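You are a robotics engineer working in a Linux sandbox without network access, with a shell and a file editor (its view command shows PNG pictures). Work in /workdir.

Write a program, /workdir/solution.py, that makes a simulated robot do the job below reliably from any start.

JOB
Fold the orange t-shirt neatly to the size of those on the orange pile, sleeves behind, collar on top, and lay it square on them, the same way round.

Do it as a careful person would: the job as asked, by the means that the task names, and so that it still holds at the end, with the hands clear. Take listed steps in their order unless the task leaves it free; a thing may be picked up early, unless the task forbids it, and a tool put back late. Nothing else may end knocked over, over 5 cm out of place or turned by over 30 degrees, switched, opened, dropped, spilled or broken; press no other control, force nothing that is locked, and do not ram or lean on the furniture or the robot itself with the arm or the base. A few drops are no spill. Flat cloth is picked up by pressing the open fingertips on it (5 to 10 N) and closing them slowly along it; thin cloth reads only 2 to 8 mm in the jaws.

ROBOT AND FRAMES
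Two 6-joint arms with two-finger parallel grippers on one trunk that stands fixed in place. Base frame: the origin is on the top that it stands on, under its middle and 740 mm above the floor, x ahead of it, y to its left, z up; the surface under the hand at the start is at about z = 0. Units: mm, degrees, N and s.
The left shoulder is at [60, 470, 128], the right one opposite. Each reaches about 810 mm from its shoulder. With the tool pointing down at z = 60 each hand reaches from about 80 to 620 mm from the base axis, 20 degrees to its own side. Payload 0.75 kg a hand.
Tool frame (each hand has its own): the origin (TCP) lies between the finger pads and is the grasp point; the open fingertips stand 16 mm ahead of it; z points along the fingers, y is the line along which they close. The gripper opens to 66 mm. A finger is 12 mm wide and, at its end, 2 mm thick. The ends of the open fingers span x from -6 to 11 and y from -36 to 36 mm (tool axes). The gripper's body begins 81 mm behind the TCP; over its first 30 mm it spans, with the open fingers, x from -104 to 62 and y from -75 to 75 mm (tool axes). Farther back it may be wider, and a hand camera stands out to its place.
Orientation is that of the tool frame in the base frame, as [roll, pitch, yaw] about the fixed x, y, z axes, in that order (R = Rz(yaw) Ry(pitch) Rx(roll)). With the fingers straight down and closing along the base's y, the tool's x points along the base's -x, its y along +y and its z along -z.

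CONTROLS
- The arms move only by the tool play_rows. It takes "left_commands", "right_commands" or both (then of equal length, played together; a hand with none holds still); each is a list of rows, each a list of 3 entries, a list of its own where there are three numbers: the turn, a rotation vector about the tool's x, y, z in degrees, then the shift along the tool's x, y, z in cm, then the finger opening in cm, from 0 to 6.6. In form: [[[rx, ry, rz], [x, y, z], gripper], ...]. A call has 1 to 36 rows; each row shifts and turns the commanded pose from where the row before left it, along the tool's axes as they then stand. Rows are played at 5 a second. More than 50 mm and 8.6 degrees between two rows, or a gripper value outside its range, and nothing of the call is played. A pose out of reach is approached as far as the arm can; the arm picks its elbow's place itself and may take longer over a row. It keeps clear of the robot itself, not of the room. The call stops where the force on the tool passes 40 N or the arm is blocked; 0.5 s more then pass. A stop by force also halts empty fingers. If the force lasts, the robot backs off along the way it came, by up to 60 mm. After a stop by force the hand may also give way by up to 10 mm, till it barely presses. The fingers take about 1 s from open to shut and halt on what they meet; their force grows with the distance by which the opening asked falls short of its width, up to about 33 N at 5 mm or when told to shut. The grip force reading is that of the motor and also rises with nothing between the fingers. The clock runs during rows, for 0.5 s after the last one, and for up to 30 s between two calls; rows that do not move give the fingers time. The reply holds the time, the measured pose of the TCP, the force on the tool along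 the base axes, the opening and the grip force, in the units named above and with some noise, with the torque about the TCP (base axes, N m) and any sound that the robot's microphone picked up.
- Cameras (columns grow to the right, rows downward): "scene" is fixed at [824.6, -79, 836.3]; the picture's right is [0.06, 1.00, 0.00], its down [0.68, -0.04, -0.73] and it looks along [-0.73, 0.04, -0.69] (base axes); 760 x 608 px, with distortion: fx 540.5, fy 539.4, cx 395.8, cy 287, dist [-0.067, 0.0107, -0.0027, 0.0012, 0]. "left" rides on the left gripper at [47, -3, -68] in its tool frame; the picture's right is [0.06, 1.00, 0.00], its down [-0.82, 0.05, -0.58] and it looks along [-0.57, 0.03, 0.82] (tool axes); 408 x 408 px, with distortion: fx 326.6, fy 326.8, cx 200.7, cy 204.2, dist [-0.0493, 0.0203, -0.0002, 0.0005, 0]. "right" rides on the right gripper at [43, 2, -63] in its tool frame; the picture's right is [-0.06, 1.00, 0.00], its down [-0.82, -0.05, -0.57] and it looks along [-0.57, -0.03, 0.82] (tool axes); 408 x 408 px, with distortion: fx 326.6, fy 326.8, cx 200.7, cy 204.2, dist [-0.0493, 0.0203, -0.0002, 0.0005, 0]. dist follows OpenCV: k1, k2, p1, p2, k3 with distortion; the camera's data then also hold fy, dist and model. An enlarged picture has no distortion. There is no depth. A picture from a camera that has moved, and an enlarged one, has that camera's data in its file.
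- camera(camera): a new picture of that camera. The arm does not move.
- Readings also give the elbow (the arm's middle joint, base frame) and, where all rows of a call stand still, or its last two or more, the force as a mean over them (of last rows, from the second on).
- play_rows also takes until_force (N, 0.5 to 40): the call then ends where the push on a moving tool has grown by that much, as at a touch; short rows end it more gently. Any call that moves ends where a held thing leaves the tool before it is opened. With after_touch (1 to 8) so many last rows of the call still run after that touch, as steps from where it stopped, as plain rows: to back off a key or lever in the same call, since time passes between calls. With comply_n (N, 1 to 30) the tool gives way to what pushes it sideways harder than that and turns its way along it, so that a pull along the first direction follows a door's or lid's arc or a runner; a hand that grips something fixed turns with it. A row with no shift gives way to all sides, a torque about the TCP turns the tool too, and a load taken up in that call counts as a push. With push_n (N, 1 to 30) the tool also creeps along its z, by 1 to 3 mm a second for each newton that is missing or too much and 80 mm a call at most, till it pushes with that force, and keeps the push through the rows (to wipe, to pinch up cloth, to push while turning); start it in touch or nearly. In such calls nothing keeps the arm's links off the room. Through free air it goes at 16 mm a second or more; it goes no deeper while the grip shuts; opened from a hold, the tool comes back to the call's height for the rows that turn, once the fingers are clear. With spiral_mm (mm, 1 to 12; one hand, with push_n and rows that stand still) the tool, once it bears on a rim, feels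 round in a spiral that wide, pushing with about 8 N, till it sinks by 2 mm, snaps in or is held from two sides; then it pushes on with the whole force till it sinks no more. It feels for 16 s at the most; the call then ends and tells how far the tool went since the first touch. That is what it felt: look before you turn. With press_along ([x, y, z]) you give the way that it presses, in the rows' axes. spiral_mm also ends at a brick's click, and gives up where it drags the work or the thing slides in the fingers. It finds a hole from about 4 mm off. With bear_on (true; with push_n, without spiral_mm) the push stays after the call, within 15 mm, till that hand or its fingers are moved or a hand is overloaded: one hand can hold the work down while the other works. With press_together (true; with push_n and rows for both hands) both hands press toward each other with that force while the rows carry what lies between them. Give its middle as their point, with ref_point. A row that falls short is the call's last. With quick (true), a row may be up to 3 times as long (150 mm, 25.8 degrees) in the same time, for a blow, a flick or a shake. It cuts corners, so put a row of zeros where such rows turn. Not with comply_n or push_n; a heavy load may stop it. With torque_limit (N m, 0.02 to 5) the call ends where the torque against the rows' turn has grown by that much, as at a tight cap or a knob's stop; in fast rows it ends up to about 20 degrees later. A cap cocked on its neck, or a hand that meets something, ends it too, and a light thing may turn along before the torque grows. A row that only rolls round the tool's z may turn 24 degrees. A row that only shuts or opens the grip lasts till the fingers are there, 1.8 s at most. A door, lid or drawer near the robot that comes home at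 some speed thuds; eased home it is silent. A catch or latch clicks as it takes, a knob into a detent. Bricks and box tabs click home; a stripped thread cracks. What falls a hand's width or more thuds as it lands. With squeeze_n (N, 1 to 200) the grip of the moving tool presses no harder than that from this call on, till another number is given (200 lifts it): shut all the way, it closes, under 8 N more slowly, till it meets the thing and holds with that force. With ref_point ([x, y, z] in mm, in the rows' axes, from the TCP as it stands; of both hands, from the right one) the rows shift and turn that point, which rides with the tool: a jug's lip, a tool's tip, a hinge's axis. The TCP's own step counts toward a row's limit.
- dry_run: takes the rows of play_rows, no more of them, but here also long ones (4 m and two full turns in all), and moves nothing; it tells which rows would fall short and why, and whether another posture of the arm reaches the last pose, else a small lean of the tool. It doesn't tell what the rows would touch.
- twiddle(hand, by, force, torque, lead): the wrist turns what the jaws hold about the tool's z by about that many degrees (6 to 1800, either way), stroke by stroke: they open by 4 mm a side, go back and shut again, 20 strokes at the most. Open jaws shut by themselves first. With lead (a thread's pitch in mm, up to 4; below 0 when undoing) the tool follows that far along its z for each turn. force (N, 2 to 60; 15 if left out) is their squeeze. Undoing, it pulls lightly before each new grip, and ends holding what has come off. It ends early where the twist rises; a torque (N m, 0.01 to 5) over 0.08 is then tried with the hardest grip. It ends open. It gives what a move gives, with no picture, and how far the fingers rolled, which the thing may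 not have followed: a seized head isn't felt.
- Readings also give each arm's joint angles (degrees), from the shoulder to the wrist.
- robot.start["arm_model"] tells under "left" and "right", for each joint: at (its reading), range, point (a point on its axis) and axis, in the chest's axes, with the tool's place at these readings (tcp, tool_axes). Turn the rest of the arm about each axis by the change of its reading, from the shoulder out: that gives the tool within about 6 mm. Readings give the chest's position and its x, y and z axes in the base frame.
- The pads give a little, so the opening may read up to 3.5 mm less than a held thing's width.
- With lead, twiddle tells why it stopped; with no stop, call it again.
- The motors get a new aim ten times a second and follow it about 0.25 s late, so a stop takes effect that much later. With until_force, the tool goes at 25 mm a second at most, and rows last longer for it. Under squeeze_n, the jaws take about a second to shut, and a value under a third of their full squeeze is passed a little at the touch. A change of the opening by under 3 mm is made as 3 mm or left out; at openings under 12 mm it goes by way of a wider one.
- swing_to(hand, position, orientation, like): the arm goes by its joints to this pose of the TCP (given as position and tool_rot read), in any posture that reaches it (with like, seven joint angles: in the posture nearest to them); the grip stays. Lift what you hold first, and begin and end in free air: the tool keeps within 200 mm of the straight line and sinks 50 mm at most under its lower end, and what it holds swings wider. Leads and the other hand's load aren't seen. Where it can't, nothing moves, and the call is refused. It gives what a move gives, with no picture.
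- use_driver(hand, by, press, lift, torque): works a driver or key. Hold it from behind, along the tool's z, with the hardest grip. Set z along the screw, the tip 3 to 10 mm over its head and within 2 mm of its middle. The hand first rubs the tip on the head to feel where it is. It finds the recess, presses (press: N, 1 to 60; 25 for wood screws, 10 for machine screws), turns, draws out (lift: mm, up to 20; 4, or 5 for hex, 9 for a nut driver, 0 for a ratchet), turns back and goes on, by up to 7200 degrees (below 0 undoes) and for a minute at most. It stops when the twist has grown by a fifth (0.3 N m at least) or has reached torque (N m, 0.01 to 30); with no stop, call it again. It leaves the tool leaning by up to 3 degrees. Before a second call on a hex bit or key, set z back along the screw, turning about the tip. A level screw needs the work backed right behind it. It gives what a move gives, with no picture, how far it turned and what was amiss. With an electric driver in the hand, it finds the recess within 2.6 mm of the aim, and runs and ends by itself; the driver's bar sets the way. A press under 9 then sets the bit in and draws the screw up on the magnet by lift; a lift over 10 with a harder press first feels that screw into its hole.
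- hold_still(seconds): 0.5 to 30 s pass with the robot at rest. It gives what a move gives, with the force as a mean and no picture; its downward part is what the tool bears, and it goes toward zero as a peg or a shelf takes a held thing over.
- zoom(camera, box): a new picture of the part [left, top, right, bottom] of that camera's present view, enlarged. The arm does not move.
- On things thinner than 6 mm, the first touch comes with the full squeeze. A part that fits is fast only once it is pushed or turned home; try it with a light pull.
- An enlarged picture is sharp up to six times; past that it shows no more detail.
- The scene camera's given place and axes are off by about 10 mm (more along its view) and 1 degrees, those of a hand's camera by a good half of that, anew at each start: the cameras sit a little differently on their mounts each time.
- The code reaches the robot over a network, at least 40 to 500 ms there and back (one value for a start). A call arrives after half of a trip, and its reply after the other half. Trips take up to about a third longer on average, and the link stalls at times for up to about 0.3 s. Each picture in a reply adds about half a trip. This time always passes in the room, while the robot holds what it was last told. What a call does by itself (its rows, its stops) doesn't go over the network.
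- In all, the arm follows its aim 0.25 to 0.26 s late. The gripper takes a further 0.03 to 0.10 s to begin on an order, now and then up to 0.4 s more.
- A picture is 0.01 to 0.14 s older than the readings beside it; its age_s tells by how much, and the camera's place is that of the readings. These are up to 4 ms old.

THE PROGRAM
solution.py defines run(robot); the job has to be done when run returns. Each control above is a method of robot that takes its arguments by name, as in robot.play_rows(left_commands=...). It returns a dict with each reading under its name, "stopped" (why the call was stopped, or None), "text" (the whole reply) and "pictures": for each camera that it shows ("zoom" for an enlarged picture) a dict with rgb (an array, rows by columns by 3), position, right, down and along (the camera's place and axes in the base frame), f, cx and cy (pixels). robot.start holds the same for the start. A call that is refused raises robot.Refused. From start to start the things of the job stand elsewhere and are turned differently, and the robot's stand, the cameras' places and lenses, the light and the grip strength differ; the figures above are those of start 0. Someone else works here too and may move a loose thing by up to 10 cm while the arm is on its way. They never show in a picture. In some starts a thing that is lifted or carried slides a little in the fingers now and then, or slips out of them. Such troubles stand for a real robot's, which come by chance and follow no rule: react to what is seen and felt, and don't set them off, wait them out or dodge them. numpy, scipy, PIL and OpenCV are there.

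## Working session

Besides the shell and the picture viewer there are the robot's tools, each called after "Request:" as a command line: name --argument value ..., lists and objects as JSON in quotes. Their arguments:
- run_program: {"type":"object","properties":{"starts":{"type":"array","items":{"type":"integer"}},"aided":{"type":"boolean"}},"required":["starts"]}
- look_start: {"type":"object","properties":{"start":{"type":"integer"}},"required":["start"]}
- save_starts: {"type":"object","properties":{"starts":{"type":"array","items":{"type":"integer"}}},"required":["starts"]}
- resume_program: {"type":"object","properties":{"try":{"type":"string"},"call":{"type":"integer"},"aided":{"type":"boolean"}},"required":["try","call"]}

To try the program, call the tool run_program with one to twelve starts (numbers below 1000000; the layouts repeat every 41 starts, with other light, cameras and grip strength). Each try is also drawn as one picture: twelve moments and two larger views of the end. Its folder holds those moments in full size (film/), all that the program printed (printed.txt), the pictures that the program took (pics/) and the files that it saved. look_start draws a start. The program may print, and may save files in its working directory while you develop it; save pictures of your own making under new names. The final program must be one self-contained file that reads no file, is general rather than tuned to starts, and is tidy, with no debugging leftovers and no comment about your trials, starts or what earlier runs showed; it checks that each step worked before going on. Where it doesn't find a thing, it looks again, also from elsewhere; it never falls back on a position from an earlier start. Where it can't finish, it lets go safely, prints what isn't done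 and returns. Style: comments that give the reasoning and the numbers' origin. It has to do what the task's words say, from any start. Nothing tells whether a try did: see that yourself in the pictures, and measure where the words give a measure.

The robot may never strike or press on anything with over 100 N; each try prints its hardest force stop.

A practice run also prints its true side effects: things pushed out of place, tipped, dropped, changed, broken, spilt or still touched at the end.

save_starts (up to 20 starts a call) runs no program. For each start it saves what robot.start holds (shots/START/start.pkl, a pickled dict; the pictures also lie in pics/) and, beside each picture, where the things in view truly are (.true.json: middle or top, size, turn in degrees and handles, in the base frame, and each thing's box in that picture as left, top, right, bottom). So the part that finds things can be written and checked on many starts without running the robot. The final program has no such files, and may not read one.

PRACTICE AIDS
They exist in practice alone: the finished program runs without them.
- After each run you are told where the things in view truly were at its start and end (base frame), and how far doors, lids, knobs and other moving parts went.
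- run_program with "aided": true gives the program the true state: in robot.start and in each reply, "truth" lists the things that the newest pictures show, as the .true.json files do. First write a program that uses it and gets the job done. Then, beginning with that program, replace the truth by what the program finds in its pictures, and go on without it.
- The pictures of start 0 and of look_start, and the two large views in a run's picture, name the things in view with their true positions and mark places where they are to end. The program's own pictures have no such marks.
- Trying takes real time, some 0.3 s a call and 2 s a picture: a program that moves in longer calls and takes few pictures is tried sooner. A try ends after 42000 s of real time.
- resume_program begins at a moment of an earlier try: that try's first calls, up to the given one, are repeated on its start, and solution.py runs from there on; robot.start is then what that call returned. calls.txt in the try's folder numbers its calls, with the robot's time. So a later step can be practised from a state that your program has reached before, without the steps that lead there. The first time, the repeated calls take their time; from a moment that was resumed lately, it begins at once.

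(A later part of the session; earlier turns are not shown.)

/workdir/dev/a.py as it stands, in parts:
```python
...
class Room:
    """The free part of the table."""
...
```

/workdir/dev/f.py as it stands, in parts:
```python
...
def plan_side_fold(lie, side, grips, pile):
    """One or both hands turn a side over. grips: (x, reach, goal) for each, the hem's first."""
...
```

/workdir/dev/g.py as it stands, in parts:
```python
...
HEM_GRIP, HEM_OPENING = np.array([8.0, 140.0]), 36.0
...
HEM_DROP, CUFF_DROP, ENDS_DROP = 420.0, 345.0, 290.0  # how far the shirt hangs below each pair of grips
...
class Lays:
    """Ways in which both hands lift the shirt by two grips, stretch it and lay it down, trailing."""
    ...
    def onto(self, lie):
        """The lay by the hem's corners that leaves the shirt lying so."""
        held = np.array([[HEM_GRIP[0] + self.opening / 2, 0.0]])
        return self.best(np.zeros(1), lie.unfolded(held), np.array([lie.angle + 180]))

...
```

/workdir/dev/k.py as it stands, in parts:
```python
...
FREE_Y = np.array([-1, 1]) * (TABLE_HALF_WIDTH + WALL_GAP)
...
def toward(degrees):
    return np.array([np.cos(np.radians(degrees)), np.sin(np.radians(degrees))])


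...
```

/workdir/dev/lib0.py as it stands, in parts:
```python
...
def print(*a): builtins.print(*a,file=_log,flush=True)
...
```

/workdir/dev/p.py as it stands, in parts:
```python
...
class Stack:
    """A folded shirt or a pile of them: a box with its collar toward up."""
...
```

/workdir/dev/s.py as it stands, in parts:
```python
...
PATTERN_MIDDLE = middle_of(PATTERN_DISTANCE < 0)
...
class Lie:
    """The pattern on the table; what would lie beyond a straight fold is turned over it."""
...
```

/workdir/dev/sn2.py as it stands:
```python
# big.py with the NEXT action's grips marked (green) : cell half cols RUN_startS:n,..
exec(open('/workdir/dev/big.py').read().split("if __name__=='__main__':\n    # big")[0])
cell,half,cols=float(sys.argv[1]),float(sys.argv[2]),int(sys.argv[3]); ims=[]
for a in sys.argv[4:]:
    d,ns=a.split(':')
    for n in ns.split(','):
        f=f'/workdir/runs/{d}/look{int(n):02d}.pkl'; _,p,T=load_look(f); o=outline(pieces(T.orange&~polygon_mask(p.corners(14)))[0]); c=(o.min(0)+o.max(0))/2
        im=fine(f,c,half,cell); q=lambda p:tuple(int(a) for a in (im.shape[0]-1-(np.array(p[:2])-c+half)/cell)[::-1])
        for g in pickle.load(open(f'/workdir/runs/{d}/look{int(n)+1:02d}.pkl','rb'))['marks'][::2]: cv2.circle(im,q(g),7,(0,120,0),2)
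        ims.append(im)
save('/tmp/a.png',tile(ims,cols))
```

```bash
cd /workdir/dev; export OMP_NUM_THREADS=1; grep -v "play t\|^pinched" ../runs/042_start104/log.txt | cut -c1-210 | sed -n 1,140p | grep -v "^  felt\|^  seen\|^pile\|^  push" | head -120
```

```text
TROUBLE stopped in row 5 (left hand): the arm was blocked; the commanded pose is now the measured one None
calibrated 4377 0.680776393567752 {'left': array([-0.2,  0.4, -0.6, -0.5, -0.3, -3.1,  0.3, -0.3, -0.3, -1.1, -2.1,  9.2]), 'right': array([ 0.3,  0.2,  0.2, -2. , -0.2,  2.1,  0. , -0. , -0.1,  7.8,  6.6,  3.5
LOOK 1  1 t 141.8 05:36 []
LOOK 2 pile 1 t 148.9 05:36 []
PUSH ['left'] 16.3 s
LOOK 3 pile 1 t 180.7 05:37 []
PUSH ['left'] 0.0 s
LOOK 4 pile 3 t 207.5 05:37 []
  area 30 match 0.46 front 1 marks [None, None]
CARRY hang 1.47 {'right': (array([ 115.2, -153.6,    0. ,  141.4]), array([ -45.2, -250. ,   12. ,   30. ]))}
LOOK 5 hang 2 t 250.4 05:42 []
  area 46 match 0.64 front -1 marks [None, None]
CARRY hang 0.68 {'right': (array([ 248.4, -101.3,    0. ,    8.4]), array([ 330., -440.,   12.,   90.]))}
LOOK 6 hang 2 t 291.3 05:46 []
  area 53 match 0.71 front -1 marks [None, None]
CARRY hang 0.65 {'right': (array([356.8, -55. ,   0. , 103.9]), array([ 330., -440.,   12.,   90.]))}
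LOOK 7 hang 2 t 335.1 05:51 []
  area 61 match 0.74 front 1 marks [None, array([ 340.2, -269.2])]
CARRY ends 0.22 {'left': (array([211.9, -29.7,   0. , 106.2]), array([152. , 236.6,  12. ,  75. ])), 'right': (array([ 339.5, -469.3,    0. ,  106.2]), array([  26.5, -231.9,   12. ,   75. ]))}
LOOK 8 ends 3 t 379.8 05:54 []
  area 99 match 0.96 front 1 marks [None, array([ 195.6, -101.8])]
CARRY cuffs 2.30 {'left': (array([383. ,  24.8,   0. ,  37.2]), array([ 87.5, 193. ,  12. ,  90. ])), 'right': (array([  16.9, -252.8,    0. ,   37.2]), array([  87.5, -253. ,   12. ,   90. ]))}
BLOCKED no cloth in the fingers
LOOK 9 cuffs 3 t 424.2 05:56 []
  area 97 match 0.98 front 1 marks [None, array([ 198. , -102.1])]
CARRY cuffs 2.27 {'left': (array([380.9,  29.2,   0. ,  36.8]), array([ 87.5, 190.2,  12. ,  90. ])), 'right': (array([  24.9, -236.8,    0. ,   36.8]), array([  87.5, -250.2,   12. ,   90. ]))}
LOOK 10 cuffs 3 t 472.6 05:59 []
  area 106 match 0.96 front -1 marks [None, None]
CARRY across 1.47 {'left': (array([389.8, 113.1,   0. ,  86.8]), array([370.8, -55.2,  12. ,  10. ])), 'right': (array([ 374.2, -162.9,    0. ,   86.8]), array([  89.2, -104.8,   12. ,   10. ]))}
LOOK 11 across 2 t 520.1 06:06 []
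  area 88 match 0.85 front -1 marks [None, None]
CARRY hem 0.69 {'left': (array([  93.4, -121.2,    0. ,  186.4]), array([111. , 142.5,  12. ,  90. ])), 'right': (array([359.9, -91.1,   0. , 186.4]), array([ 111. , -143.5,   12. ,   90. ]))}
LOOK 12 hem 3 t 572.4 06:10 []
  flat? flaws 9 [110.1 -12.4] -0.4445361999689941 [None, array([ 378.1, -127.4])]
  side 1 hem_x 22 [110.1 -12.4] -0.4 over [ 69.  69.  68.  67.  67.  66.  69.  67.  69.  69.  67.  69.  75.  76.  76.  76.  76.  77.  77.  79.  82.  88.  94.  97. 101. 104. 109. 115. 103.]
  grips [[ 22.  159.   38.3]
 [318.  189.   14.4]]
CARRY side+1 0.67 {'right': (array([ 133.3,  139.4,    0. , -180.4]), array([ 132.6,   50.8,   14. , -180.4])), 'left': (array([ 429.5,  167.1,    0. , -180.4]), array([ 428.4,   24.5,   14. , -180.4]))}
LOOK 13 side+1 3 t 618.6 06:13 []
  side 1 hem_x 13 [110.3  -0.7] 0.0 over [-25. -23. -21. -19. -19. -20. -18. -16. -14. -14. -12. -12. -11.  -3.  -3.  -3.  -3.  -3.  -3.  -3.  -4.  -4.  -4.  -4.  -5.  -6.  -6.  -8.  -2.  -2.]
  side -1 hem_x 13 [110.3  -0.7] 0.0 over [ 47.  49.  51.  50.  50.  50.  50.  52.  54.  55.  57.  57.  59.  66.  66.  66.  65.  65.  68.  65.  75.  86.  90.  94.  96.  99. 101. 101. 106.  97.]
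  grips [[ 13.  160.   43. ]
 [318.  198.   11.2]]
CARRY side-1 1.13 {'left': (array([ 123.4, -153.7,    0. ,    0. ]), array([123.3, -68.7,  14. ,   0. ])), 'right': (array([ 428.4, -191.5,    0. ,    0. ]), array([428.3, -36.7,  14. ,   0. ]))}
LOOK 14 side-1 2 t 655.1 06:16 []
  side -1 hem_x 11 [110.3  -0.7] 0.0 over [-30. -30. -27. -23. -20. -16. -14.  -9.  -7.  -6.  -5.  -2.  -2.   6.   4.   4.   3.   3.   1.   1.  -2.  -4.  -4.  -3.  -7.  -9. -11. -11.  -6.  -9.]
  overhang 92
CARRY draw 0.06 {'left': (array([111.4,  48.8,   0. ,  91.6]), array([68. , 69. , 30. , 91.6])), 'right': (array([120.4, -89. ,   0. ,  91.6]), array([ 68. , -69. ,  30. ,  91.6]))}
BLOCKED no cloth in the fingers
LOOK 15 draw 2 t 687.5 06:18 []
  shoulders [422. 420.] [ 47.7 -12.8] 0.6 [70. 84. 85. 87. 78. 86. 84.] [62. 83. 90. 88. 86. 83. 84.] [ 65. -63.]
CARRY cross 0.10 {'left': (array([ 409.3,   56. ,    0. , -269.4]), array([ 166.4,   53.4,   22. , -269.4])), 'right': (array([ 410.7,  -72. ,    0. , -269.4]), array([ 167.8,  -74.6,   22. , -269.4]))}
LOOK 16 cross 2 t 729.6 06:23 []
MISFOLDED
  area 27 match 0.49 front -1 marks [None, None]
CARRY hang 0.66 {'right': (array([288.4, -86.2,   0. , 133.5]), array([ 330., -440.,   12.,   90.]))}
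LOOK 17 hang 1 t 764.0 06:26 []
  area 38 match 0.57 front 1 marks [array([ 360. , -331.7]), array([ 338.2, -275.2])]
CARRY hang 0.71 {'right': (array([ 386.2, -159.9,    0. ,   53. ]), array([ 330., -440.,   12.,   90.]))}
LOOK 18 hang 2 t 801.6 06:29 []
  area 53 match 0.69 front -1 marks [None, None]
CARRY hang 0.67 {'right': (array([422.3, -55.6,   0. ,  72.3]), array([ 330., -440.,   12.,   90.]))}
LOOK 19 hang 2 t 836.6 06:31 []
  area 64 match 0.78 front -1 marks [None, array([ 399.3, -166.6])]
CARRY hang 0.64 {'right': (array([329.5, -44.7,   0. , 128.4]), array([ 330., -440.,   12.,   90.]))}
LOOK 20 hang 1 t 869.8 06:34 []
  area 47 match 0.63 front 1 marks [None, None]
CARRY ends 0.19 {'left': (array([352.9,  -0.7,   0. ,  88.5]), array([152. , 236.6,  12. ,  75. ])), 'right': (array([ 340.8, -455.6,    0. ,   88.5]), array([  26.5, -231.9,   12. ,   75. ]))}
LOOK 21 ends 3 t 907.6 06:36 []
  area 105 match 0.95 front 1 marks [array([155.5, -49.6]), array([186.8, -95.9])]
CARRY cuffs 2.30 {'left': (array([369.1,  36.2,   0. ,  36.1]), array([ 87.5, 193. ,  12. ,  90. ])), 'right': (array([  -0.5, -233.8,    0. ,   36.1]), array([  87.5, -253. ,   12. ,   90. ]))}
LOOK 22 cuffs 3 t 953.1 06:38 []
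  area 107 match 0.94 front -1 marks [None, None]
CARRY across 1.48 {'left': (array([400.8, 128.6,   0. ,  90.5]), array([370.8, -55.2,  12. ,  10. ])), 'right': (array([ 403.2, -147.4,    0. ,   90.5]), array([  89.2, -104.8,   12. ,   10. ]))}
LOOK 23 across 2 t 1005.2 06:43 []
  area 91 match 0.85 front -1 marks [None, None]
CARRY hem 0.70 {'left': (array([  99.4, -123.2,    0. ,  189.8]), array([111. , 142.5,  12. ,  90. ])), 'right': (array([365.9, -77.1,   0. , 189.8]), array([ 111. , -143.5,   12. ,   90. ]))}
LOOK 24 hem 3 t 1057.8 06:46 []
  flat? flaws 1 [104.3  -6.8] 2.4704773859348363 [None, array([ 383.7, -125. ])]
  side 1 hem_x 23 [104.3  -6.8] 2.5 over [ 69.  70.  70.  68.  68.  69.  67.  68.  68.  67.  69.  68.  75.  74.  76.  75.  75.  76.  76.  77.  77. 113. 116. 118. 121. 125. 126. 132. 131.]
  grips [[ 23.  160.   37.4]
 [318.  210.   -6.6]]
CARRY side+1 0.73 {'right': (array([ 120.6,  147. ,    0. , -177.5]), array([ 124.5,   56.5,   14. , -177.5])), 'left': (array([ 413.2,  209.7,    0. , -177.5]), array([ 421.2,   25.2,   14. , -177.5]))}
LOOK 25 side+1 3 t 1107.1 06:48 []
  side 1 hem_x 13 [104.3  -6.6] 5.2 over [-13. -12.  -9.  -8.  -7.  -7.  -7.  -7.  -6.  -5.  -7.  -8.  -7.  -1.   0.  -1.  -2.  -3.  -2.  -3.  -5.  -5.  -6.  -7.  -8.  -7.  -6.   1.   9.  16.]
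  side -1 hem_x 9 [104.3  -6.6] 5.2 over [ 51.  52.  54.  57.  59.  59.  59.  59.  58.  60.  62.  60.  59.  67.  67.  68.  66.  67.  66.  66.  99. 108. 115. 118. 124. 131. 135. 138.  69. -56.]
  grips [[  9.  153.   48. ]
 [318.  234.  -22.7]]
CARRY side-1 0.85 {'left': (array([ 126.5, -151.2,    0. ,    5.2]), array([119.9, -78.5,  14. ,   5.2])), 'right': (array([ 441.6, -203.8,    0. ,    5.2]), array([421.2,  20. ,  14. ,   5.2]))}
TROUBLE left hand out of reach, approached as far as the arm can row 11 (row 11: the arm is stretched; short by 12.0 mm and 1.0 degrees)
BLOCKED left hand out of reach, approached as far as the arm can
LOOK 26 side-1 2 t 1130.5 06:49 []
  side -1 hem_x 8 [104.3  -6.6] 5.2 over [ 48.  52.  54.  56.  56.  59.  60.  60.  60.  60.  62.  62.  61.  67.  67.  69.  67.  68.  68.  66. 103. 109. 115. 120. 124. 131. 139. 142. -33. -78.]
  grips [[  8.  155.   48. ]
 [318.  236.  -24.7]]
CARRY side-1 0.86 {'left': (array([ 125.7, -153.3,    0. ,    5.2]), array([118.9, -78.6,  14. ,   5.2])), 'right': (array([ 441.8, -205.8,    0. ,    5.2]), array([421. ,  22. ,  14. ,   5.2]))}
LOOK 27 side-1 2 t 1167.2 06:50 []
  side -1 hem_x 7 [104.3  -6.6] 5.2 over [-20. -21. -20. -18. -17. -14. -13. -10. -10. -10. -12. -10. -13.  -5.  -5.  -5.  -7.  -9.  -9. -10. -12. -13. -15. -18. -20. -20. -18.  -1.   5.  -4.]
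  overhang 86
CARRY draw 0.07 {'left': (array([94.2, 51.7,  0. , 95. ]), array([68., 69., 30., 95.])), 'right': (array([106.2, -85.8,   0. ,  95. ]), array([ 68., -69.,  30.,  95.]))}
LOOK 28 draw 1 t 1199.2 06:52 []
  shoulders [419.1 416. ] [-19.   -6.3] 3.0 [ 0. 89. 85. 82. 77. 93. 99.] [ 0. 88. 84. 83. 84. 88. 94.] [ 79. -72.]
CARRY cross 0.12 {'left': (array([ 375.5,   93.2,    0. , -267. ]), array([ 126.5,   77.3,   22. , -267. ])), 'right': (array([ 380.2,  -57.7,    0. , -267. ]), array([ 137.2,  -70.3,   22. , -267. ]))}
LOOK 29 cross 1 t 1238.7 06:56 []
  dark from collar end 100
  folded 214 x 216 sticks 18 square 0.84 flaw 1.49 [215.   15.2 177.8] print [-24.4  20.6]
MISFOLDED
  area 42 match 0.68 front 1 marks [array([271.8,  -4.7]), array([205.6,  -8. ])]
CARRY hang 0.65 {'right': (array([300.7, -72. ,   0. , 137.6]), array([ 330., -440.,   12.,   90.]))}
LOOK 30 hang 1 t 1276.5 07:00 []
  area 36 match 0.56 front 1 marks [array([ 362.8, -368.1]), array([ 333.4, -331.5])]
CARRY hang 0.71 {'right': (array([ 374.5, -166.9,    0. ,   73.8]), array([ 330., -440.,   12.,   90.]))}
LOOK 31 hang 1 t 1309.2 07:02 []
  area 60 match 0.73 front 1 marks [None, None]
CARRY ends 0.21 {'left': (array([384.3, -23.2,   0. ,  87.5]), array([152. , 236.4,  12. ,  75. ])), 'right': (array([ 364.9, -472.4,    0. ,   87.5]), array([  26.5, -231.7,   12. ,   75. ]))}
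LOOK 32 ends 3 t 1347.2 07:04 []
  area 92 match 0.92 front 1 marks [array([154.8, -51.6]), array([173.6, -90.7])]
CARRY cuffs 2.24 {'left': (array([370.8,  16.6,   0. ,  33.5]), array([ 87.5, 186.6,  12. ,  90. ])), 'right': (array([   6.1, -224.7,    0. ,   33.5]), array([  87.5, -246.6,   12. ,   90. ]))}
LOOK 33 cuffs 3 t 1392.6 07:06 []
  area 104 match 0.92 front -1 marks [None, None]
```

```bash
cd /workdir/dev; cat g.py
```

```text
# ---------------------------------------------------------------------------
# Spreading the shirt
# ---------------------------------------------------------------------------

HANG_Z = 535.0   # the shirt's longest line, from a hem corner to the far sleeve, hangs free
LAY_Z = 12.0
# Where on the pattern the corners are pinched. For the last lay the jaws take only the hem's very
# edge, since a deeper bite leaves a ridge along it.
HEM_GRIP, HEM_OPENING = np.array([8.0, 140.0]), 36.0
CORNER_GRIP, CUFF_GRIP = np.array([17.0, 140.0]), np.array([322.0, 225.0])
PRINT = np.array([[268.0, 0.0], [325.0, 0.0]])  # the print's light and dark part
HEM_DROP, CUFF_DROP, ENDS_DROP = 420.0, 345.0, 290.0  # how far the shirt hangs below each pair of grips
CHANGE_OF_HANDS = 60.0  # what an extra lay costs, in the measure of the other costs
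CROWDED = 3.0           # the strain of a lay with room and one change of hands stays below this


def nearest_alike(yaw, wanted):
    """The jaws are alike both ways round: yaw or its opposite, whichever is nearer to wanted."""
    return wanted + wrap(2 * (yaw - wanted)) / 2


def tip_near(mask, point, size=40.0):
    """Where to pinch the cloth's tip at point, and the heading in which the tip points."""
    cells = GRID[mask].astype(float)
    grip = cells[distance(cells, point) < size].mean(0)
    return grip, heading(grip - cells[distance(cells, point) < 2 * size].mean(0))


def corner_near(mask, point, outward):
    """The mask's point near this one that stands out most in the given direction."""
    points = outline(mask)
    away = distance(points, point)
    points = points[away < away.min() + 45]
    return points[np.argmax(points @ outward)]


def farthest_pair(mask):
    points = outline(mask)[::3]
    spans = distance(points[:, None], points)
    return points[list(np.unravel_index(spans.argmax(), spans.shape))]


def plan_line(room, grip, yaw, surface=0.0):
    """One hand hangs the shirt up by grip and lays it down in a line, so that its lowest corner trails."""
    places, angles, directions = placings()
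    line = placed(np.array([[x, y] for x in np.linspace(-260, 290, 10) for y in (-70, 0, 70)]), places, directions)
    tails, ends = places - 260 * directions, places + 260 * directions
    shared = 2 * room.crowding(line) + 0.02 * distance(tails, grip) + 0.5 * np.maximum(np.abs(ends[:, 1]) - 430, 0)
    traits = np.c_[places / 50, 3 * directions]
    options = []
    for hand in HANDS:
        turned = yaw + np.array([0.0, 30, -30, 60, -60, 90])
        strains = pinch_strain(hand, np.tile(grip, (6, 1)), turned) + np.abs(turned - yaw) / 100
        if np.isinf(strains.min()):
            continue
        # The run-up may come in at an angle, where the arm would not reach straight behind the line.
        bends = np.array([0.0, -35, 35, -70, 70])
        run_ups = tails - 150 * directions_of(angles + bends[:, None])
        reaches = distance(run_ups, SHOULDER[hand][:2])
        run_up_costs = (0.05 * np.abs(bends)[:, None] + 0.3 * np.maximum(reaches - 620, 0) + 1000 * (reaches > 670)
                        + 0.2 * np.maximum(70 - map_value(room.to_things, run_ups), 0)
                        + 0.6 * np.maximum(150 - distance(run_ups, 0), 0))
        starts = run_ups[run_up_costs.argmin(0), np.arange(len(angles))]
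        costs = (shared + run_up_costs.min(0) + 0.3 * stretch(hand, ends)
                 + 0.3 * stretch(other(hand), tails + 70 * directions))

        def build(n):
            # Up high the arm reaches farthest with the hand in line with it.
            first, top, last = (heading(point - SHOULDER[hand][:2]) for point in (grip, starts[n], ends[n]))
            first, last = nearest_alike(turned[strains.argmin()], first), nearest_alike(angles[n], last)
            carry = Carry({hand: smooth([
                [*grip, surface, first], [*grip, surface + 110, first], [*(grip + starts[n]) / 2, 400, top],
                [*starts[n], HANG_Z, top], [*tails[n], HANG_Z - 40, top],
                [*(tails[n] + 130 * directions[n]), HANG_Z - 120, top],
                [*(ends[n] - 30 * directions[n]), 45, last], [*ends[n], LAY_Z, last]], 120)},
                skews=(0,), boxes=[(room.pile, slice(3 if surface else 0, None))])
            carry.footprint = line[n]
            return carry
        options.append(first_possible(costs, build, traits))
    return easiest(options)


class Lays:
    """Ways in which both hands lift the shirt by two grips, stretch it and lay it down, trailing."""

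    def __init__(self, room, grips, span, drop, sides=(1, -1), opening=44.0):
        """The cloth hangs down by drop. The hands lead toward the given sides of the line
        from the first grip to the second (1: its left)."""
        self.room, self.grips, self.span, self.drop, self.sides, self.opening = room, grips, span, drop, sides, opening

    def best(self, costs, ends, angles, run=None):
        """The best of the lays that end at ends, leading along angles, after a run of that length."""
        directions = directions_of(angles)
        starts = ends - (run or self.drop + 50) * directions
        # The hanging cloth must not sweep over the pole.
        ahead, aside = -(starts * directions).sum(1), np.abs((starts * directions_of(angles + 90)).sum(1))
        costs = costs + 0.8 * np.maximum(np.minimum.reduce([ahead + 90, 170 - aside, distance(starts, ends) - ahead]), 0)
        options = []
        for first_hand in HANDS:
            # Lines are headings from the right hand to the left one; past 115 degrees off y the arms would cross.
            line_now = 90 + wrap(heading(SIDE[first_hand] * (self.grips[0] - self.grips[1])) - 90)
            within = all(min(pinch_strain(hand, np.tile(grip, (3, 1)), line_now + np.array([0, 25, -25]))) < np.inf
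                         and self.room.can_pinch(grip) for hand, grip in zip((first_hand, other(first_hand)), self.grips))
            for side in self.sides if within and abs(line_now - 90) < 115 else ():
                lines = 90 + wrap(angles + 90 * side * SIDE[first_hand] - 90)
                halves = self.span / 2 * directions_of(lines)
                stretches = np.array([stretch(hand, at + SIDE[hand] * halves, easy)
                                      for hand in HANDS for at, easy in ((starts, 620), (ends, 570))])
                effort = 0.03 * np.abs(lines - line_now) + 0.05 * np.abs(lines - 90) + 0.3 * stretches.sum(0)
                carry = first_possible(np.where((np.abs(lines - 90) < 110) & (stretches < 130).all(0), costs + effort, np.inf),
                                       lambda n: self._carry(line_now, lines[n], starts[n], ends[n]),
                                       np.c_[ends / 50, 3 * directions])
                if carry:
                    carry.side = side
                    carry.released = [carry.ways[hand][-1, :2] for hand in (first_hand, other(first_hand))]
                    options.append(carry)
        return easiest(options)

    def _carry(self, line_now, line, start, end):
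        middle, apart_now, high = np.mean(self.grips, 0), distance(*self.grips), self.drop + 10
        direction = unit(end - start)
        # A shallow touch-down makes the cloth trail instead of piling up.
        poses = smooth([[*middle, 0, line_now, apart_now], [*middle, 90, line_now, apart_now],
                        [*(middle + start) / 2, 0.75 * high, (line_now + line) / 2, self.span],
                        [*start, high, line, self.span], [*(start + 0.28 * (end - start)), high - 70, line, self.span],
                        [*(end - 30 * direction), 40, line, self.span], [*end, LAY_Z, line, self.span]], 80)
        offsets = lifted(poses[:, 4:] / 2 * directions_of(poses[:, 3]), 0.0)
        carry = Carry({hand: np.c_[poses[:, :3] + SIDE[hand] * offsets, poses[:, 3]] for hand in HANDS}, self.opening,
                      boxes=[(self.room.pile,)])
        carry.direction = direction
        carry.footprint = placed(np.array([[x, y * max(200, self.span / 2)] for x in (20, 20 - self.drop)
                                           for y in (-1, 1)]), end, direction)
        return carry

    def anywhere(self, hem_turn=None):
        """Wherever there is room. For a lay by the cuffs, hem_turn (0 back up, 180 front up)
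        has it go so that the hem can best be taken next."""
        places, angles, directions = placings()
        shape = np.array([[x, y] for x in np.linspace(-0.5, 0.5, 7) * self.drop for y in np.linspace(-245, 245, 7)])
        costs = 2 * self.room.crowding(placed(shape, places, directions))
        ends = places + (self.drop / 2 - 20) * directions
        if hem_turn is not None:
            near = costs < costs.min() + 70
            costs[~near] = np.inf
            hems = ends[near] - (CUFF_GRIP - HEM_GRIP)[0] * directions[near]
            costs[near] += np.minimum(hem_access(hems, angles[near] + hem_turn), CHANGE_OF_HANDS) + hem_turn / 180 * CHANGE_OF_HANDS
        return self.best(costs, ends, angles)

    def onto(self, lie):
        """The lay by the hem's corners that leaves the shirt lying so."""
        held = np.array([[HEM_GRIP[0] + self.opening / 2, 0.0]])
        return self.best(np.zeros(1), lie.unfolded(held), np.array([lie.angle + 180]))

    def crosswise(self):
        """A short lay that leaves the hem about along x, so that the hands can change corners."""
        ends, angles, directions = placings(20.0, 10.0)
        shape = np.array([[x, y] for x in (20, -80, -180, -280) for y in np.linspace(-160, 160, 5)])
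        across = (np.abs(directions[:, 0]) < 0.3) & (np.abs(ends[:, 1]) < 250)
        ends, angles, directions = ends[across], angles[across], directions[across]
        costs = 2 * self.room.crowding(placed(shape, ends, directions)) + hem_access(ends, angles + 180)
        return self.best(costs, ends, angles, run=260.0)


def hem_access(middles, angles):
    """How awkward it is to take the hem of shirts that lie back up, collar toward angles, with the
    left hand at the left corner, as the last lay needs it; inf where that cannot be done."""
    costs = np.where(np.abs(wrap(angles)) < 106, 0.05 * np.abs(wrap(angles)), np.inf)
    for hand in HANDS:
        good = np.isfinite(costs)
        corners = middles[good] + SIDE[hand] * (HEM_GRIP[1] + 8) * directions_of(angles[good] + 90)
        costs[good] += 20 * np.min([pinch_strain(hand, corners, angles[good] + 90 + skew) + abs(skew) / 100
                                    for skew in (0, 25, -25)], 0)
    return costs


def facing(lie, marks, back_up):
    """1 if the part of the shirt before the fold has its front up, else -1.
    marks: where the print's two parts are seen, if they are. back_up: it was laid so."""
    beyond = lie.beyond(lie.unfolded(PRINT))
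    for mark, spot, past in zip(marks, lie.on_table(PRINT), beyond):
        if mark is not None and distance(mark, spot) < 70 and abs(past) > 20:
            return -np.sign(past)
    if back_up:
        return -1
    return np.sign(beyond[np.argmax(np.abs(beyond))]) * (1 if all(mark is None for mark in marks) else -1)


def corner_grip(lie, mask, corner, grip):
    """Where to pinch a corner of the pattern: grip, moved as far as the mask shows the corner to be off;
    and how far that is."""
    at, inside, pinched = lie.on_table(np.array([corner, corner + 20 * unit(PATTERN_MIDDLE - corner), grip]))
    seen = corner_near(mask, at, unit(at - inside))
    return seen + pinched - at, distance(seen, at)


def flaws(lie, mask, far_edge):
    """By how many mm the shirt's outline departs from the flat pattern's. A tucked sleeve does
    not count, and a pleat at the hem counts little, since both end up inside."""
    edge = [[x, y] for x in np.linspace(40, 230, 6) for y in (-HEM[1], HEM[1])] + [[22, y] for y in (-120, -60, 0, 60, 120)]
    edge += [mirrored(point, side) for point in (NECK_SIDE, NECK, (NECK_SIDE + SHOULDER_SEAM) / 2) for side in (1, -1)]
    edge = lie.unfolded(np.array(edge))
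    return max(map_value(signed_distance(mask), edge[edge[:, 0] < far_edge]).max(),
               lie.outline_distance(outline(mask)).max() - 15)
```

```bash
cd /workdir/dev; export OMP_NUM_THREADS=1; python sn2.py 1.3 280 4 042_start104:12,13,14,15,16,24,25,27,28,29 2>&1 | tail -3
```

```text
(no output)
```

View /tmp/a.png

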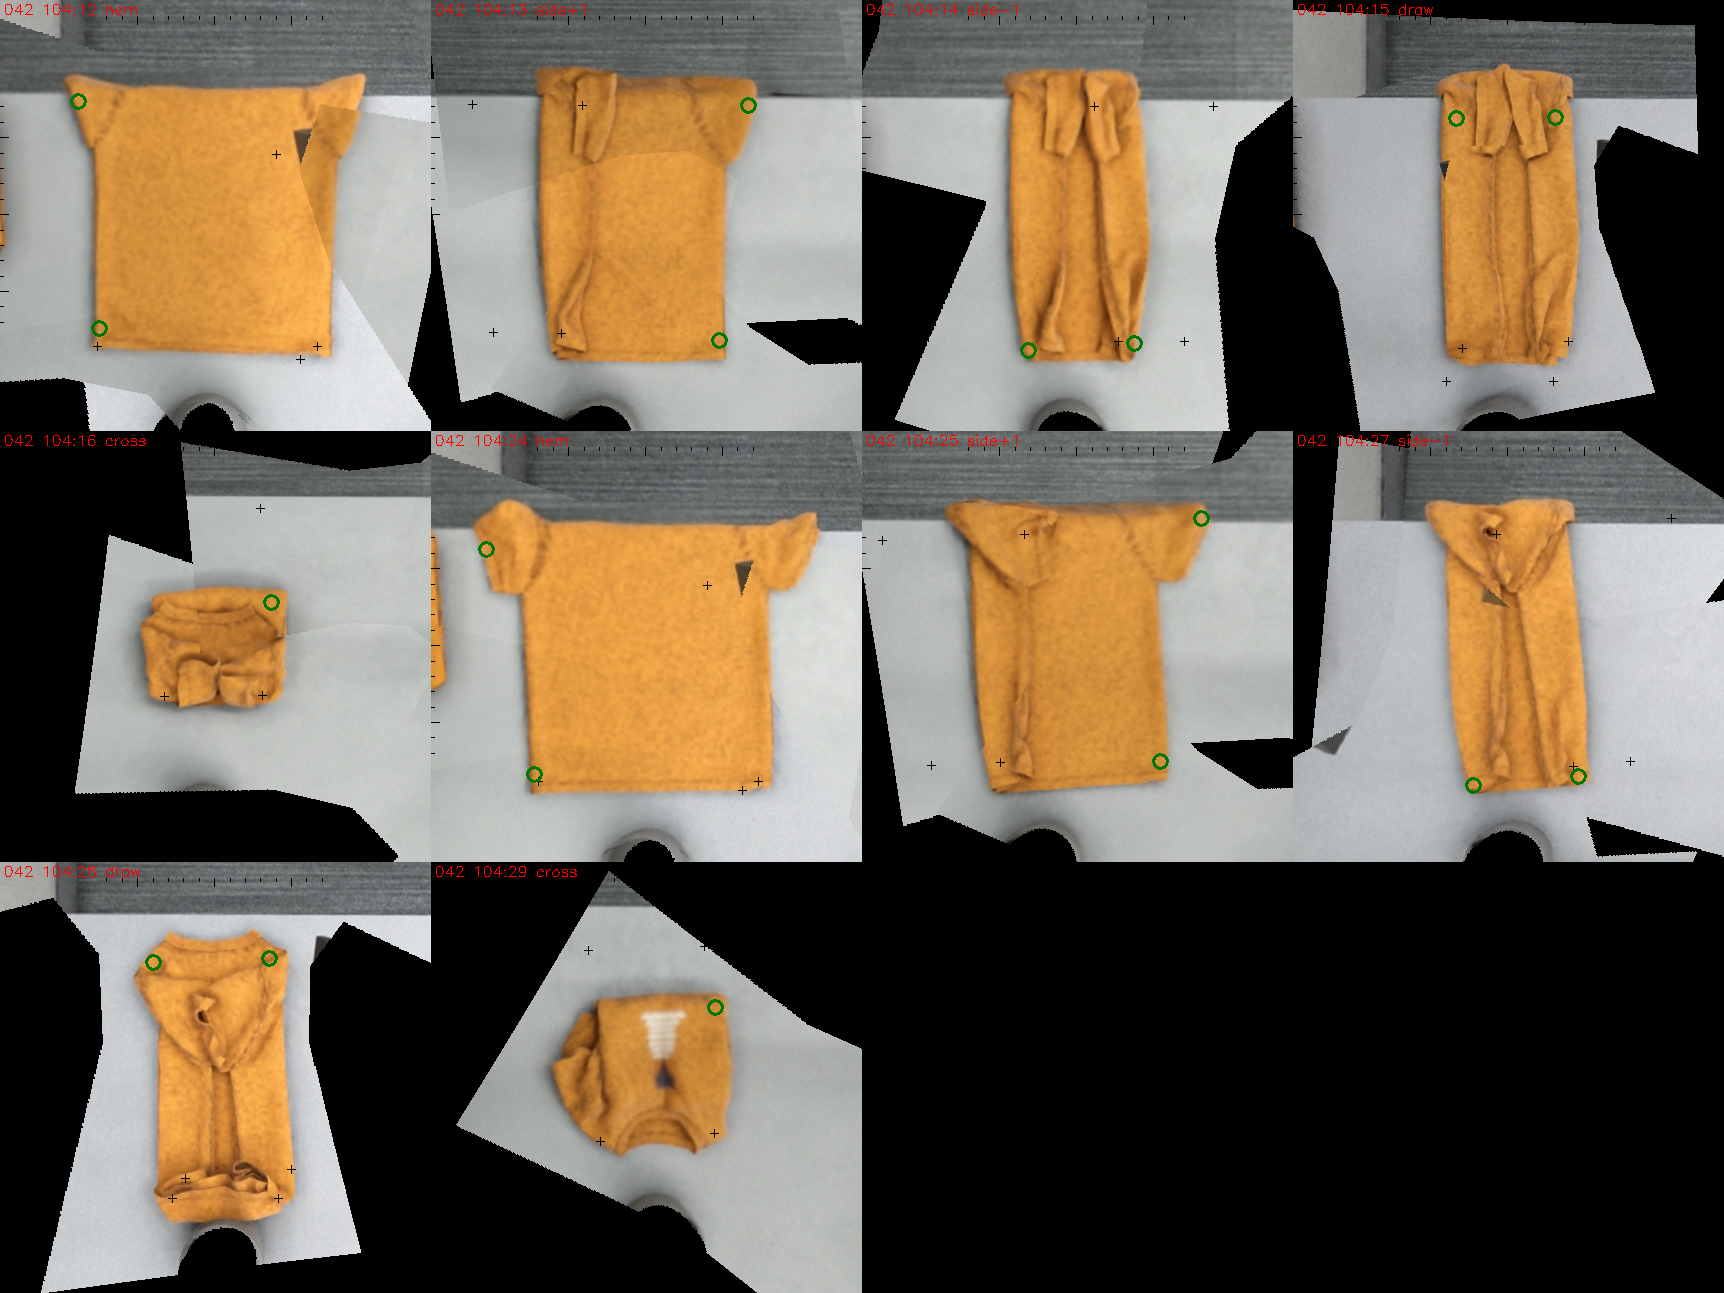

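```bash
cd /workdir/dev; export OMP_NUM_THREADS=1; grep -h "flat?" ../runs/042_*/log.txt ../runs/039_start{49,55,63,71}/log.txt | cut -c1-60; cat s.py | head -50; cat > /tmp/t.py <<'EOF'
import os
os.environ['MODS']='k.py v.py c.py y.py p.py s.py a.py g.py f.py u.py w.py m.py'
exec(open('/workdir/dev/d.py').read())
FREE_Y[:]=[-620,650]
P=Stack(np.array([320,420.]),toward(180),181,226,42.)
for hem in (110,100,90,80,70,60):
  for y0,ang in ((0,0),(-12,0),(0,4),(10,-4)):
    lie=Lie(hem+PATTERN_MIDDLE[0],y0,ang); o=[]
    for side in (1,-1):
        c=plan_side_fold(lie,side,[(24,156,45),(318,220,-10)],P)
        o.append(c and round(c.strain,2))
    print(hem,y0,ang,o)
room=Room(P,440)
for hem in (85,75,65,55,45):
    c=Lays(room,[np.array([150,140.]),np.array([150,-140.])],286,HEM_DROP,(1,-1),HEM_OPENING).onto(Lie(hem+PATTERN_MIDDLE[0],0,0.))
    print(hem,c and c.strain)
EOF
python /tmp/t.py
```

```text
  flat? flaws 9 [110.1 -12.4] -0.4445361999689941 [None, arr
  flat? flaws 1 [104.3  -6.8] 2.4704773859348363 [None, arra
  flat? flaws 3 [102.4  -7.8] -0.9270051492275757 [None, Non
  flat? flaws 6 [129.2   0.5] 0.9017697628817142 [None, None
  flat? flaws 6 [127.5   0.7] 2.6757948862229766 [None, None
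  flat? flaws 4 [126.5  -3.8] 1.430732622324372 [None, None]
  flat? flaws 7 [135.8  -7.1] 3.0397368692481854 [None, None
  flat? flaws 7 [128.   -0.1] 1.8079312029391323 [None, None
  flat? flaws 1 [133.7   0.9] -0.2916813510915135 [None, Non
  flat? flaws 5 [131.9  -4.8] 4.889765559023282 [None, None]
  flat? flaws 2 [130.2  -9.8] -0.15200179760589966 [None, No
  flat? flaws 2 [124.2   6.9] 2.4676150666967565 [None, None
  flat? flaws 5 [125.3   8.6] -0.09710698004506528 [None, No
  flat? flaws 32 [126.8 -12.7] 4.750349807698387 [array([303
  flat? flaws 34 [142.6  12.9] 1.7532460526656504 [None, Non
  flat? flaws 58 [124.4 -26.1] -4.725576894767742 [None, Non
  flat? flaws 1 [95.1  5.7] 1.731189469200923 [None, None]
  flat? flaws 10 [91.4 -4.5] 1.1735251636881587 [None, None]
  flat? flaws 1 [105.3   1.1] -0.12897639031994643 [None, No
  flat? flaws 1 [96.8 -3.8] 3.9115644868635813 [None, None]
  flat? flaws 1 [94.9 -2.4] 2.25015170621469 [None, None]
  flat? flaws 5 [95.8 11.7] 7.721410764799605 [array([323.2,
  flat? flaws 16 [100.9   3. ] 0.907849944578025 [None, None
  flat? flaws 2 [107.9   3. ] 4.21018552082096 [None, None]
  flat? flaws 32 [108.7  -7.8] 2.7685788041393673 [array([35
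  flat? flaws 23 [98.3  0.3] -3.418502326852291 [None, None]
  flat? flaws 18 [109.8 -16.5] -0.9131271271239682 [None, No
  flat? flaws 4 [95.7 -2.5] -5.378185880170296 [None, None]


# ---------------------------------------------------------------------------
# How the shirt lies
# ---------------------------------------------------------------------------

# Half of the flat shirt's outline, measured on a map: x from the hem to the collar, y across.
HEM, ARMPIT, CUFF_LOW, CUFF_TOP, SHOULDER_SEAM, NECK_SIDE, NECK = HALF_OUTLINE = np.array(
    [[0, 157], [252, 159], [248, 200], [332, 246], [390, 140], [432, 53], [418, 0]], float)
PATTERN = np.vstack([HALF_OUTLINE, HALF_OUTLINE[-2::-1] * (1, -1)])
PATTERN_DISTANCE = signed_distance(polygon_mask(PATTERN))
PATTERN_MIDDLE = middle_of(PATTERN_DISTANCE < 0)


def nearly_flat(mask):
    return area(mask) > 0.8 * area(PATTERN_DISTANCE < 0)


def mirrored(point, side):
    return point * np.array([1, side])


class Lie:
    """The pattern on the table; what would lie beyond a straight fold is turned over it."""

    def __init__(self, x, y, angle, fold_angle=0.0, fold_at=5000.0):
        self.origin, self.angle = np.array([x, y]), angle
        self.up = toward(angle)
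        self.axes = np.array([self.up, left_of(self.up)])
        self.normal, self.fold_at = toward(fold_angle), fold_at
        self.match = 0.0

    def on_pattern(self, points):
        return (points - self.origin) @ self.axes.T + PATTERN_MIDDLE

    def unfolded(self, pattern_points):
        return (pattern_points - PATTERN_MIDDLE) @ self.axes + self.origin

    def beyond(self, points):
        return (points - self.origin) @ self.normal - self.fold_at

    def turned_over(self, points):
        return points - 2 * self.beyond(points)[..., None] * self.normal

    def on_table(self, pattern_points):
        points = self.unfolded(pattern_points)
        return np.where(self.beyond(points)[..., None] > 0, self.turned_over(points), points)

    def layer_distances(self, points):
        return [map_value(PATTERN_DISTANCE, self.on_pattern(at)) for at in (points, self.turned_over(points))]
110 0 0 [np.float64(0.74), np.float64(0.74)]
110 -12 0 [np.float64(0.68), np.float64(1.0)]
110 0 4 [np.float64(0.67), np.float64(1.01)]
110 10 -4 [np.float64(1.11), np.float64(0.67)]
100 0 0 [np.float64(0.98), np.float64(0.98)]
100 -12 0 [np.float64(0.68), np.float64(1.14)]
100 0 4 [np.float64(0.67), np.float64(1.04)]
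100 10 -4 [np.float64(1.18), np.float64(0.64)]
90 0 0 [np.float64(0.87), np.float64(0.87)]
90 -12 0 [None, None]
90 0 4 [np.float64(0.89), np.float64(1.14)]
90 10 -4 [np.float64(1.27), np.float64(0.63)]
80 0 0 [None, None]
80 -12 0 [np.float64(1.04), None]
80 0 4 [None, np.float64(1.15)]
80 10 -4 [None, None]
70 0 0 [np.float64(0.99), None]
70 -12 0 [None, np.float64(1.22)]
70 0 4 [None, np.float64(1.07)]
70 10 -4 [np.float64(1.45), None]
60 0 0 [None, None]
60 -12 0 [None, np.float64(1.18)]
60 0 4 [None, None]
60 10 -4 [np.float64(1.53), np.float64(1.47)]
85 0.2543315833741456
75 0.22655965174223291
65 0.2160301865979875
55 0.21387100947985982
45 0.21107234365956848
```

```bash
cd /workdir/dev; export OMP_NUM_THREADS=1; grep -H "LOOK.* \(draw\|cross\)" ../runs/042_start90/log.txt ../runs/039_start{49,55,63,71}/log.txt | cut -c1-60
```

```text
../runs/042_start90/log.txt:LOOK 22 draw 1 t 1100.4 06:38 []
../runs/042_start90/log.txt:LOOK 23 cross 2 t 1144.8 06:42 [
../runs/039_start49/log.txt:LOOK 15 draw 1 t 833.9 23:26 [([
../runs/039_start49/log.txt:LOOK 16 cross 2 t 879.0 23:32 [(
../runs/039_start55/log.txt:LOOK 45 draw 2 t 1931.7 01:59 [(
../runs/039_start55/log.txt:LOOK 46 cross 2 t 1965.1 02:01 [
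../runs/039_start55/log.txt:LOOK 47 cross 2 t 2011.3 02:04 [
../runs/039_start63/log.txt:LOOK 31 draw 2 t 1329.9 01:12 [(
../runs/039_start63/log.txt:LOOK 32 cross 1 t 1370.4 01:19 [
../runs/039_start71/log.txt:LOOK 17 draw 2 t 758.9 23:34 [([
../runs/039_start71/log.txt:LOOK 18 cross 1 t 799.6 23:43 [(
../runs/039_start71/log.txt:LOOK 33 draw 2 t 1426.3 01:48 [(
../runs/039_start71/log.txt:LOOK 34 cross 2 t 1474.6 01:56 [
```

```bash
cd /workdir/dev; export OMP_NUM_THREADS=1; python sn2.py 1.2 240 4 042_start90:22,23 039_start49:15,16 039_start55:46,47 039_start63:31,32 039_start71:17,18,33,34 2>&1 | tail -3; cat sn2.py
```

```text
# big.py with the NEXT action's grips marked (green) : cell half cols RUN_startS:n,..
exec(open('/workdir/dev/big.py').read().split("if __name__=='__main__':\n    # big")[0])
cell,half,cols=float(sys.argv[1]),float(sys.argv[2]),int(sys.argv[3]); ims=[]
for a in sys.argv[4:]:
    d,ns=a.split(':')
    for n in ns.split(','):
        f=f'/workdir/runs/{d}/look{int(n):02d}.pkl'; _,p,T=load_look(f); o=outline(pieces(T.orange&~polygon_mask(p.corners(14)))[0]); c=(o.min(0)+o.max(0))/2
        im=fine(f,c,half,cell); q=lambda p:tuple(int(a) for a in (im.shape[0]-1-(np.array(p[:2])-c+half)/cell)[::-1])
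        for g in pickle.load(open(f'/workdir/runs/{d}/look{int(n)+1:02d}.pkl','rb'))['marks'][::2]: cv2.circle(im,q(g),7,(0,120,0),2)
        ims.append(im)
save('/tmp/a.png',tile(ims,cols))
```

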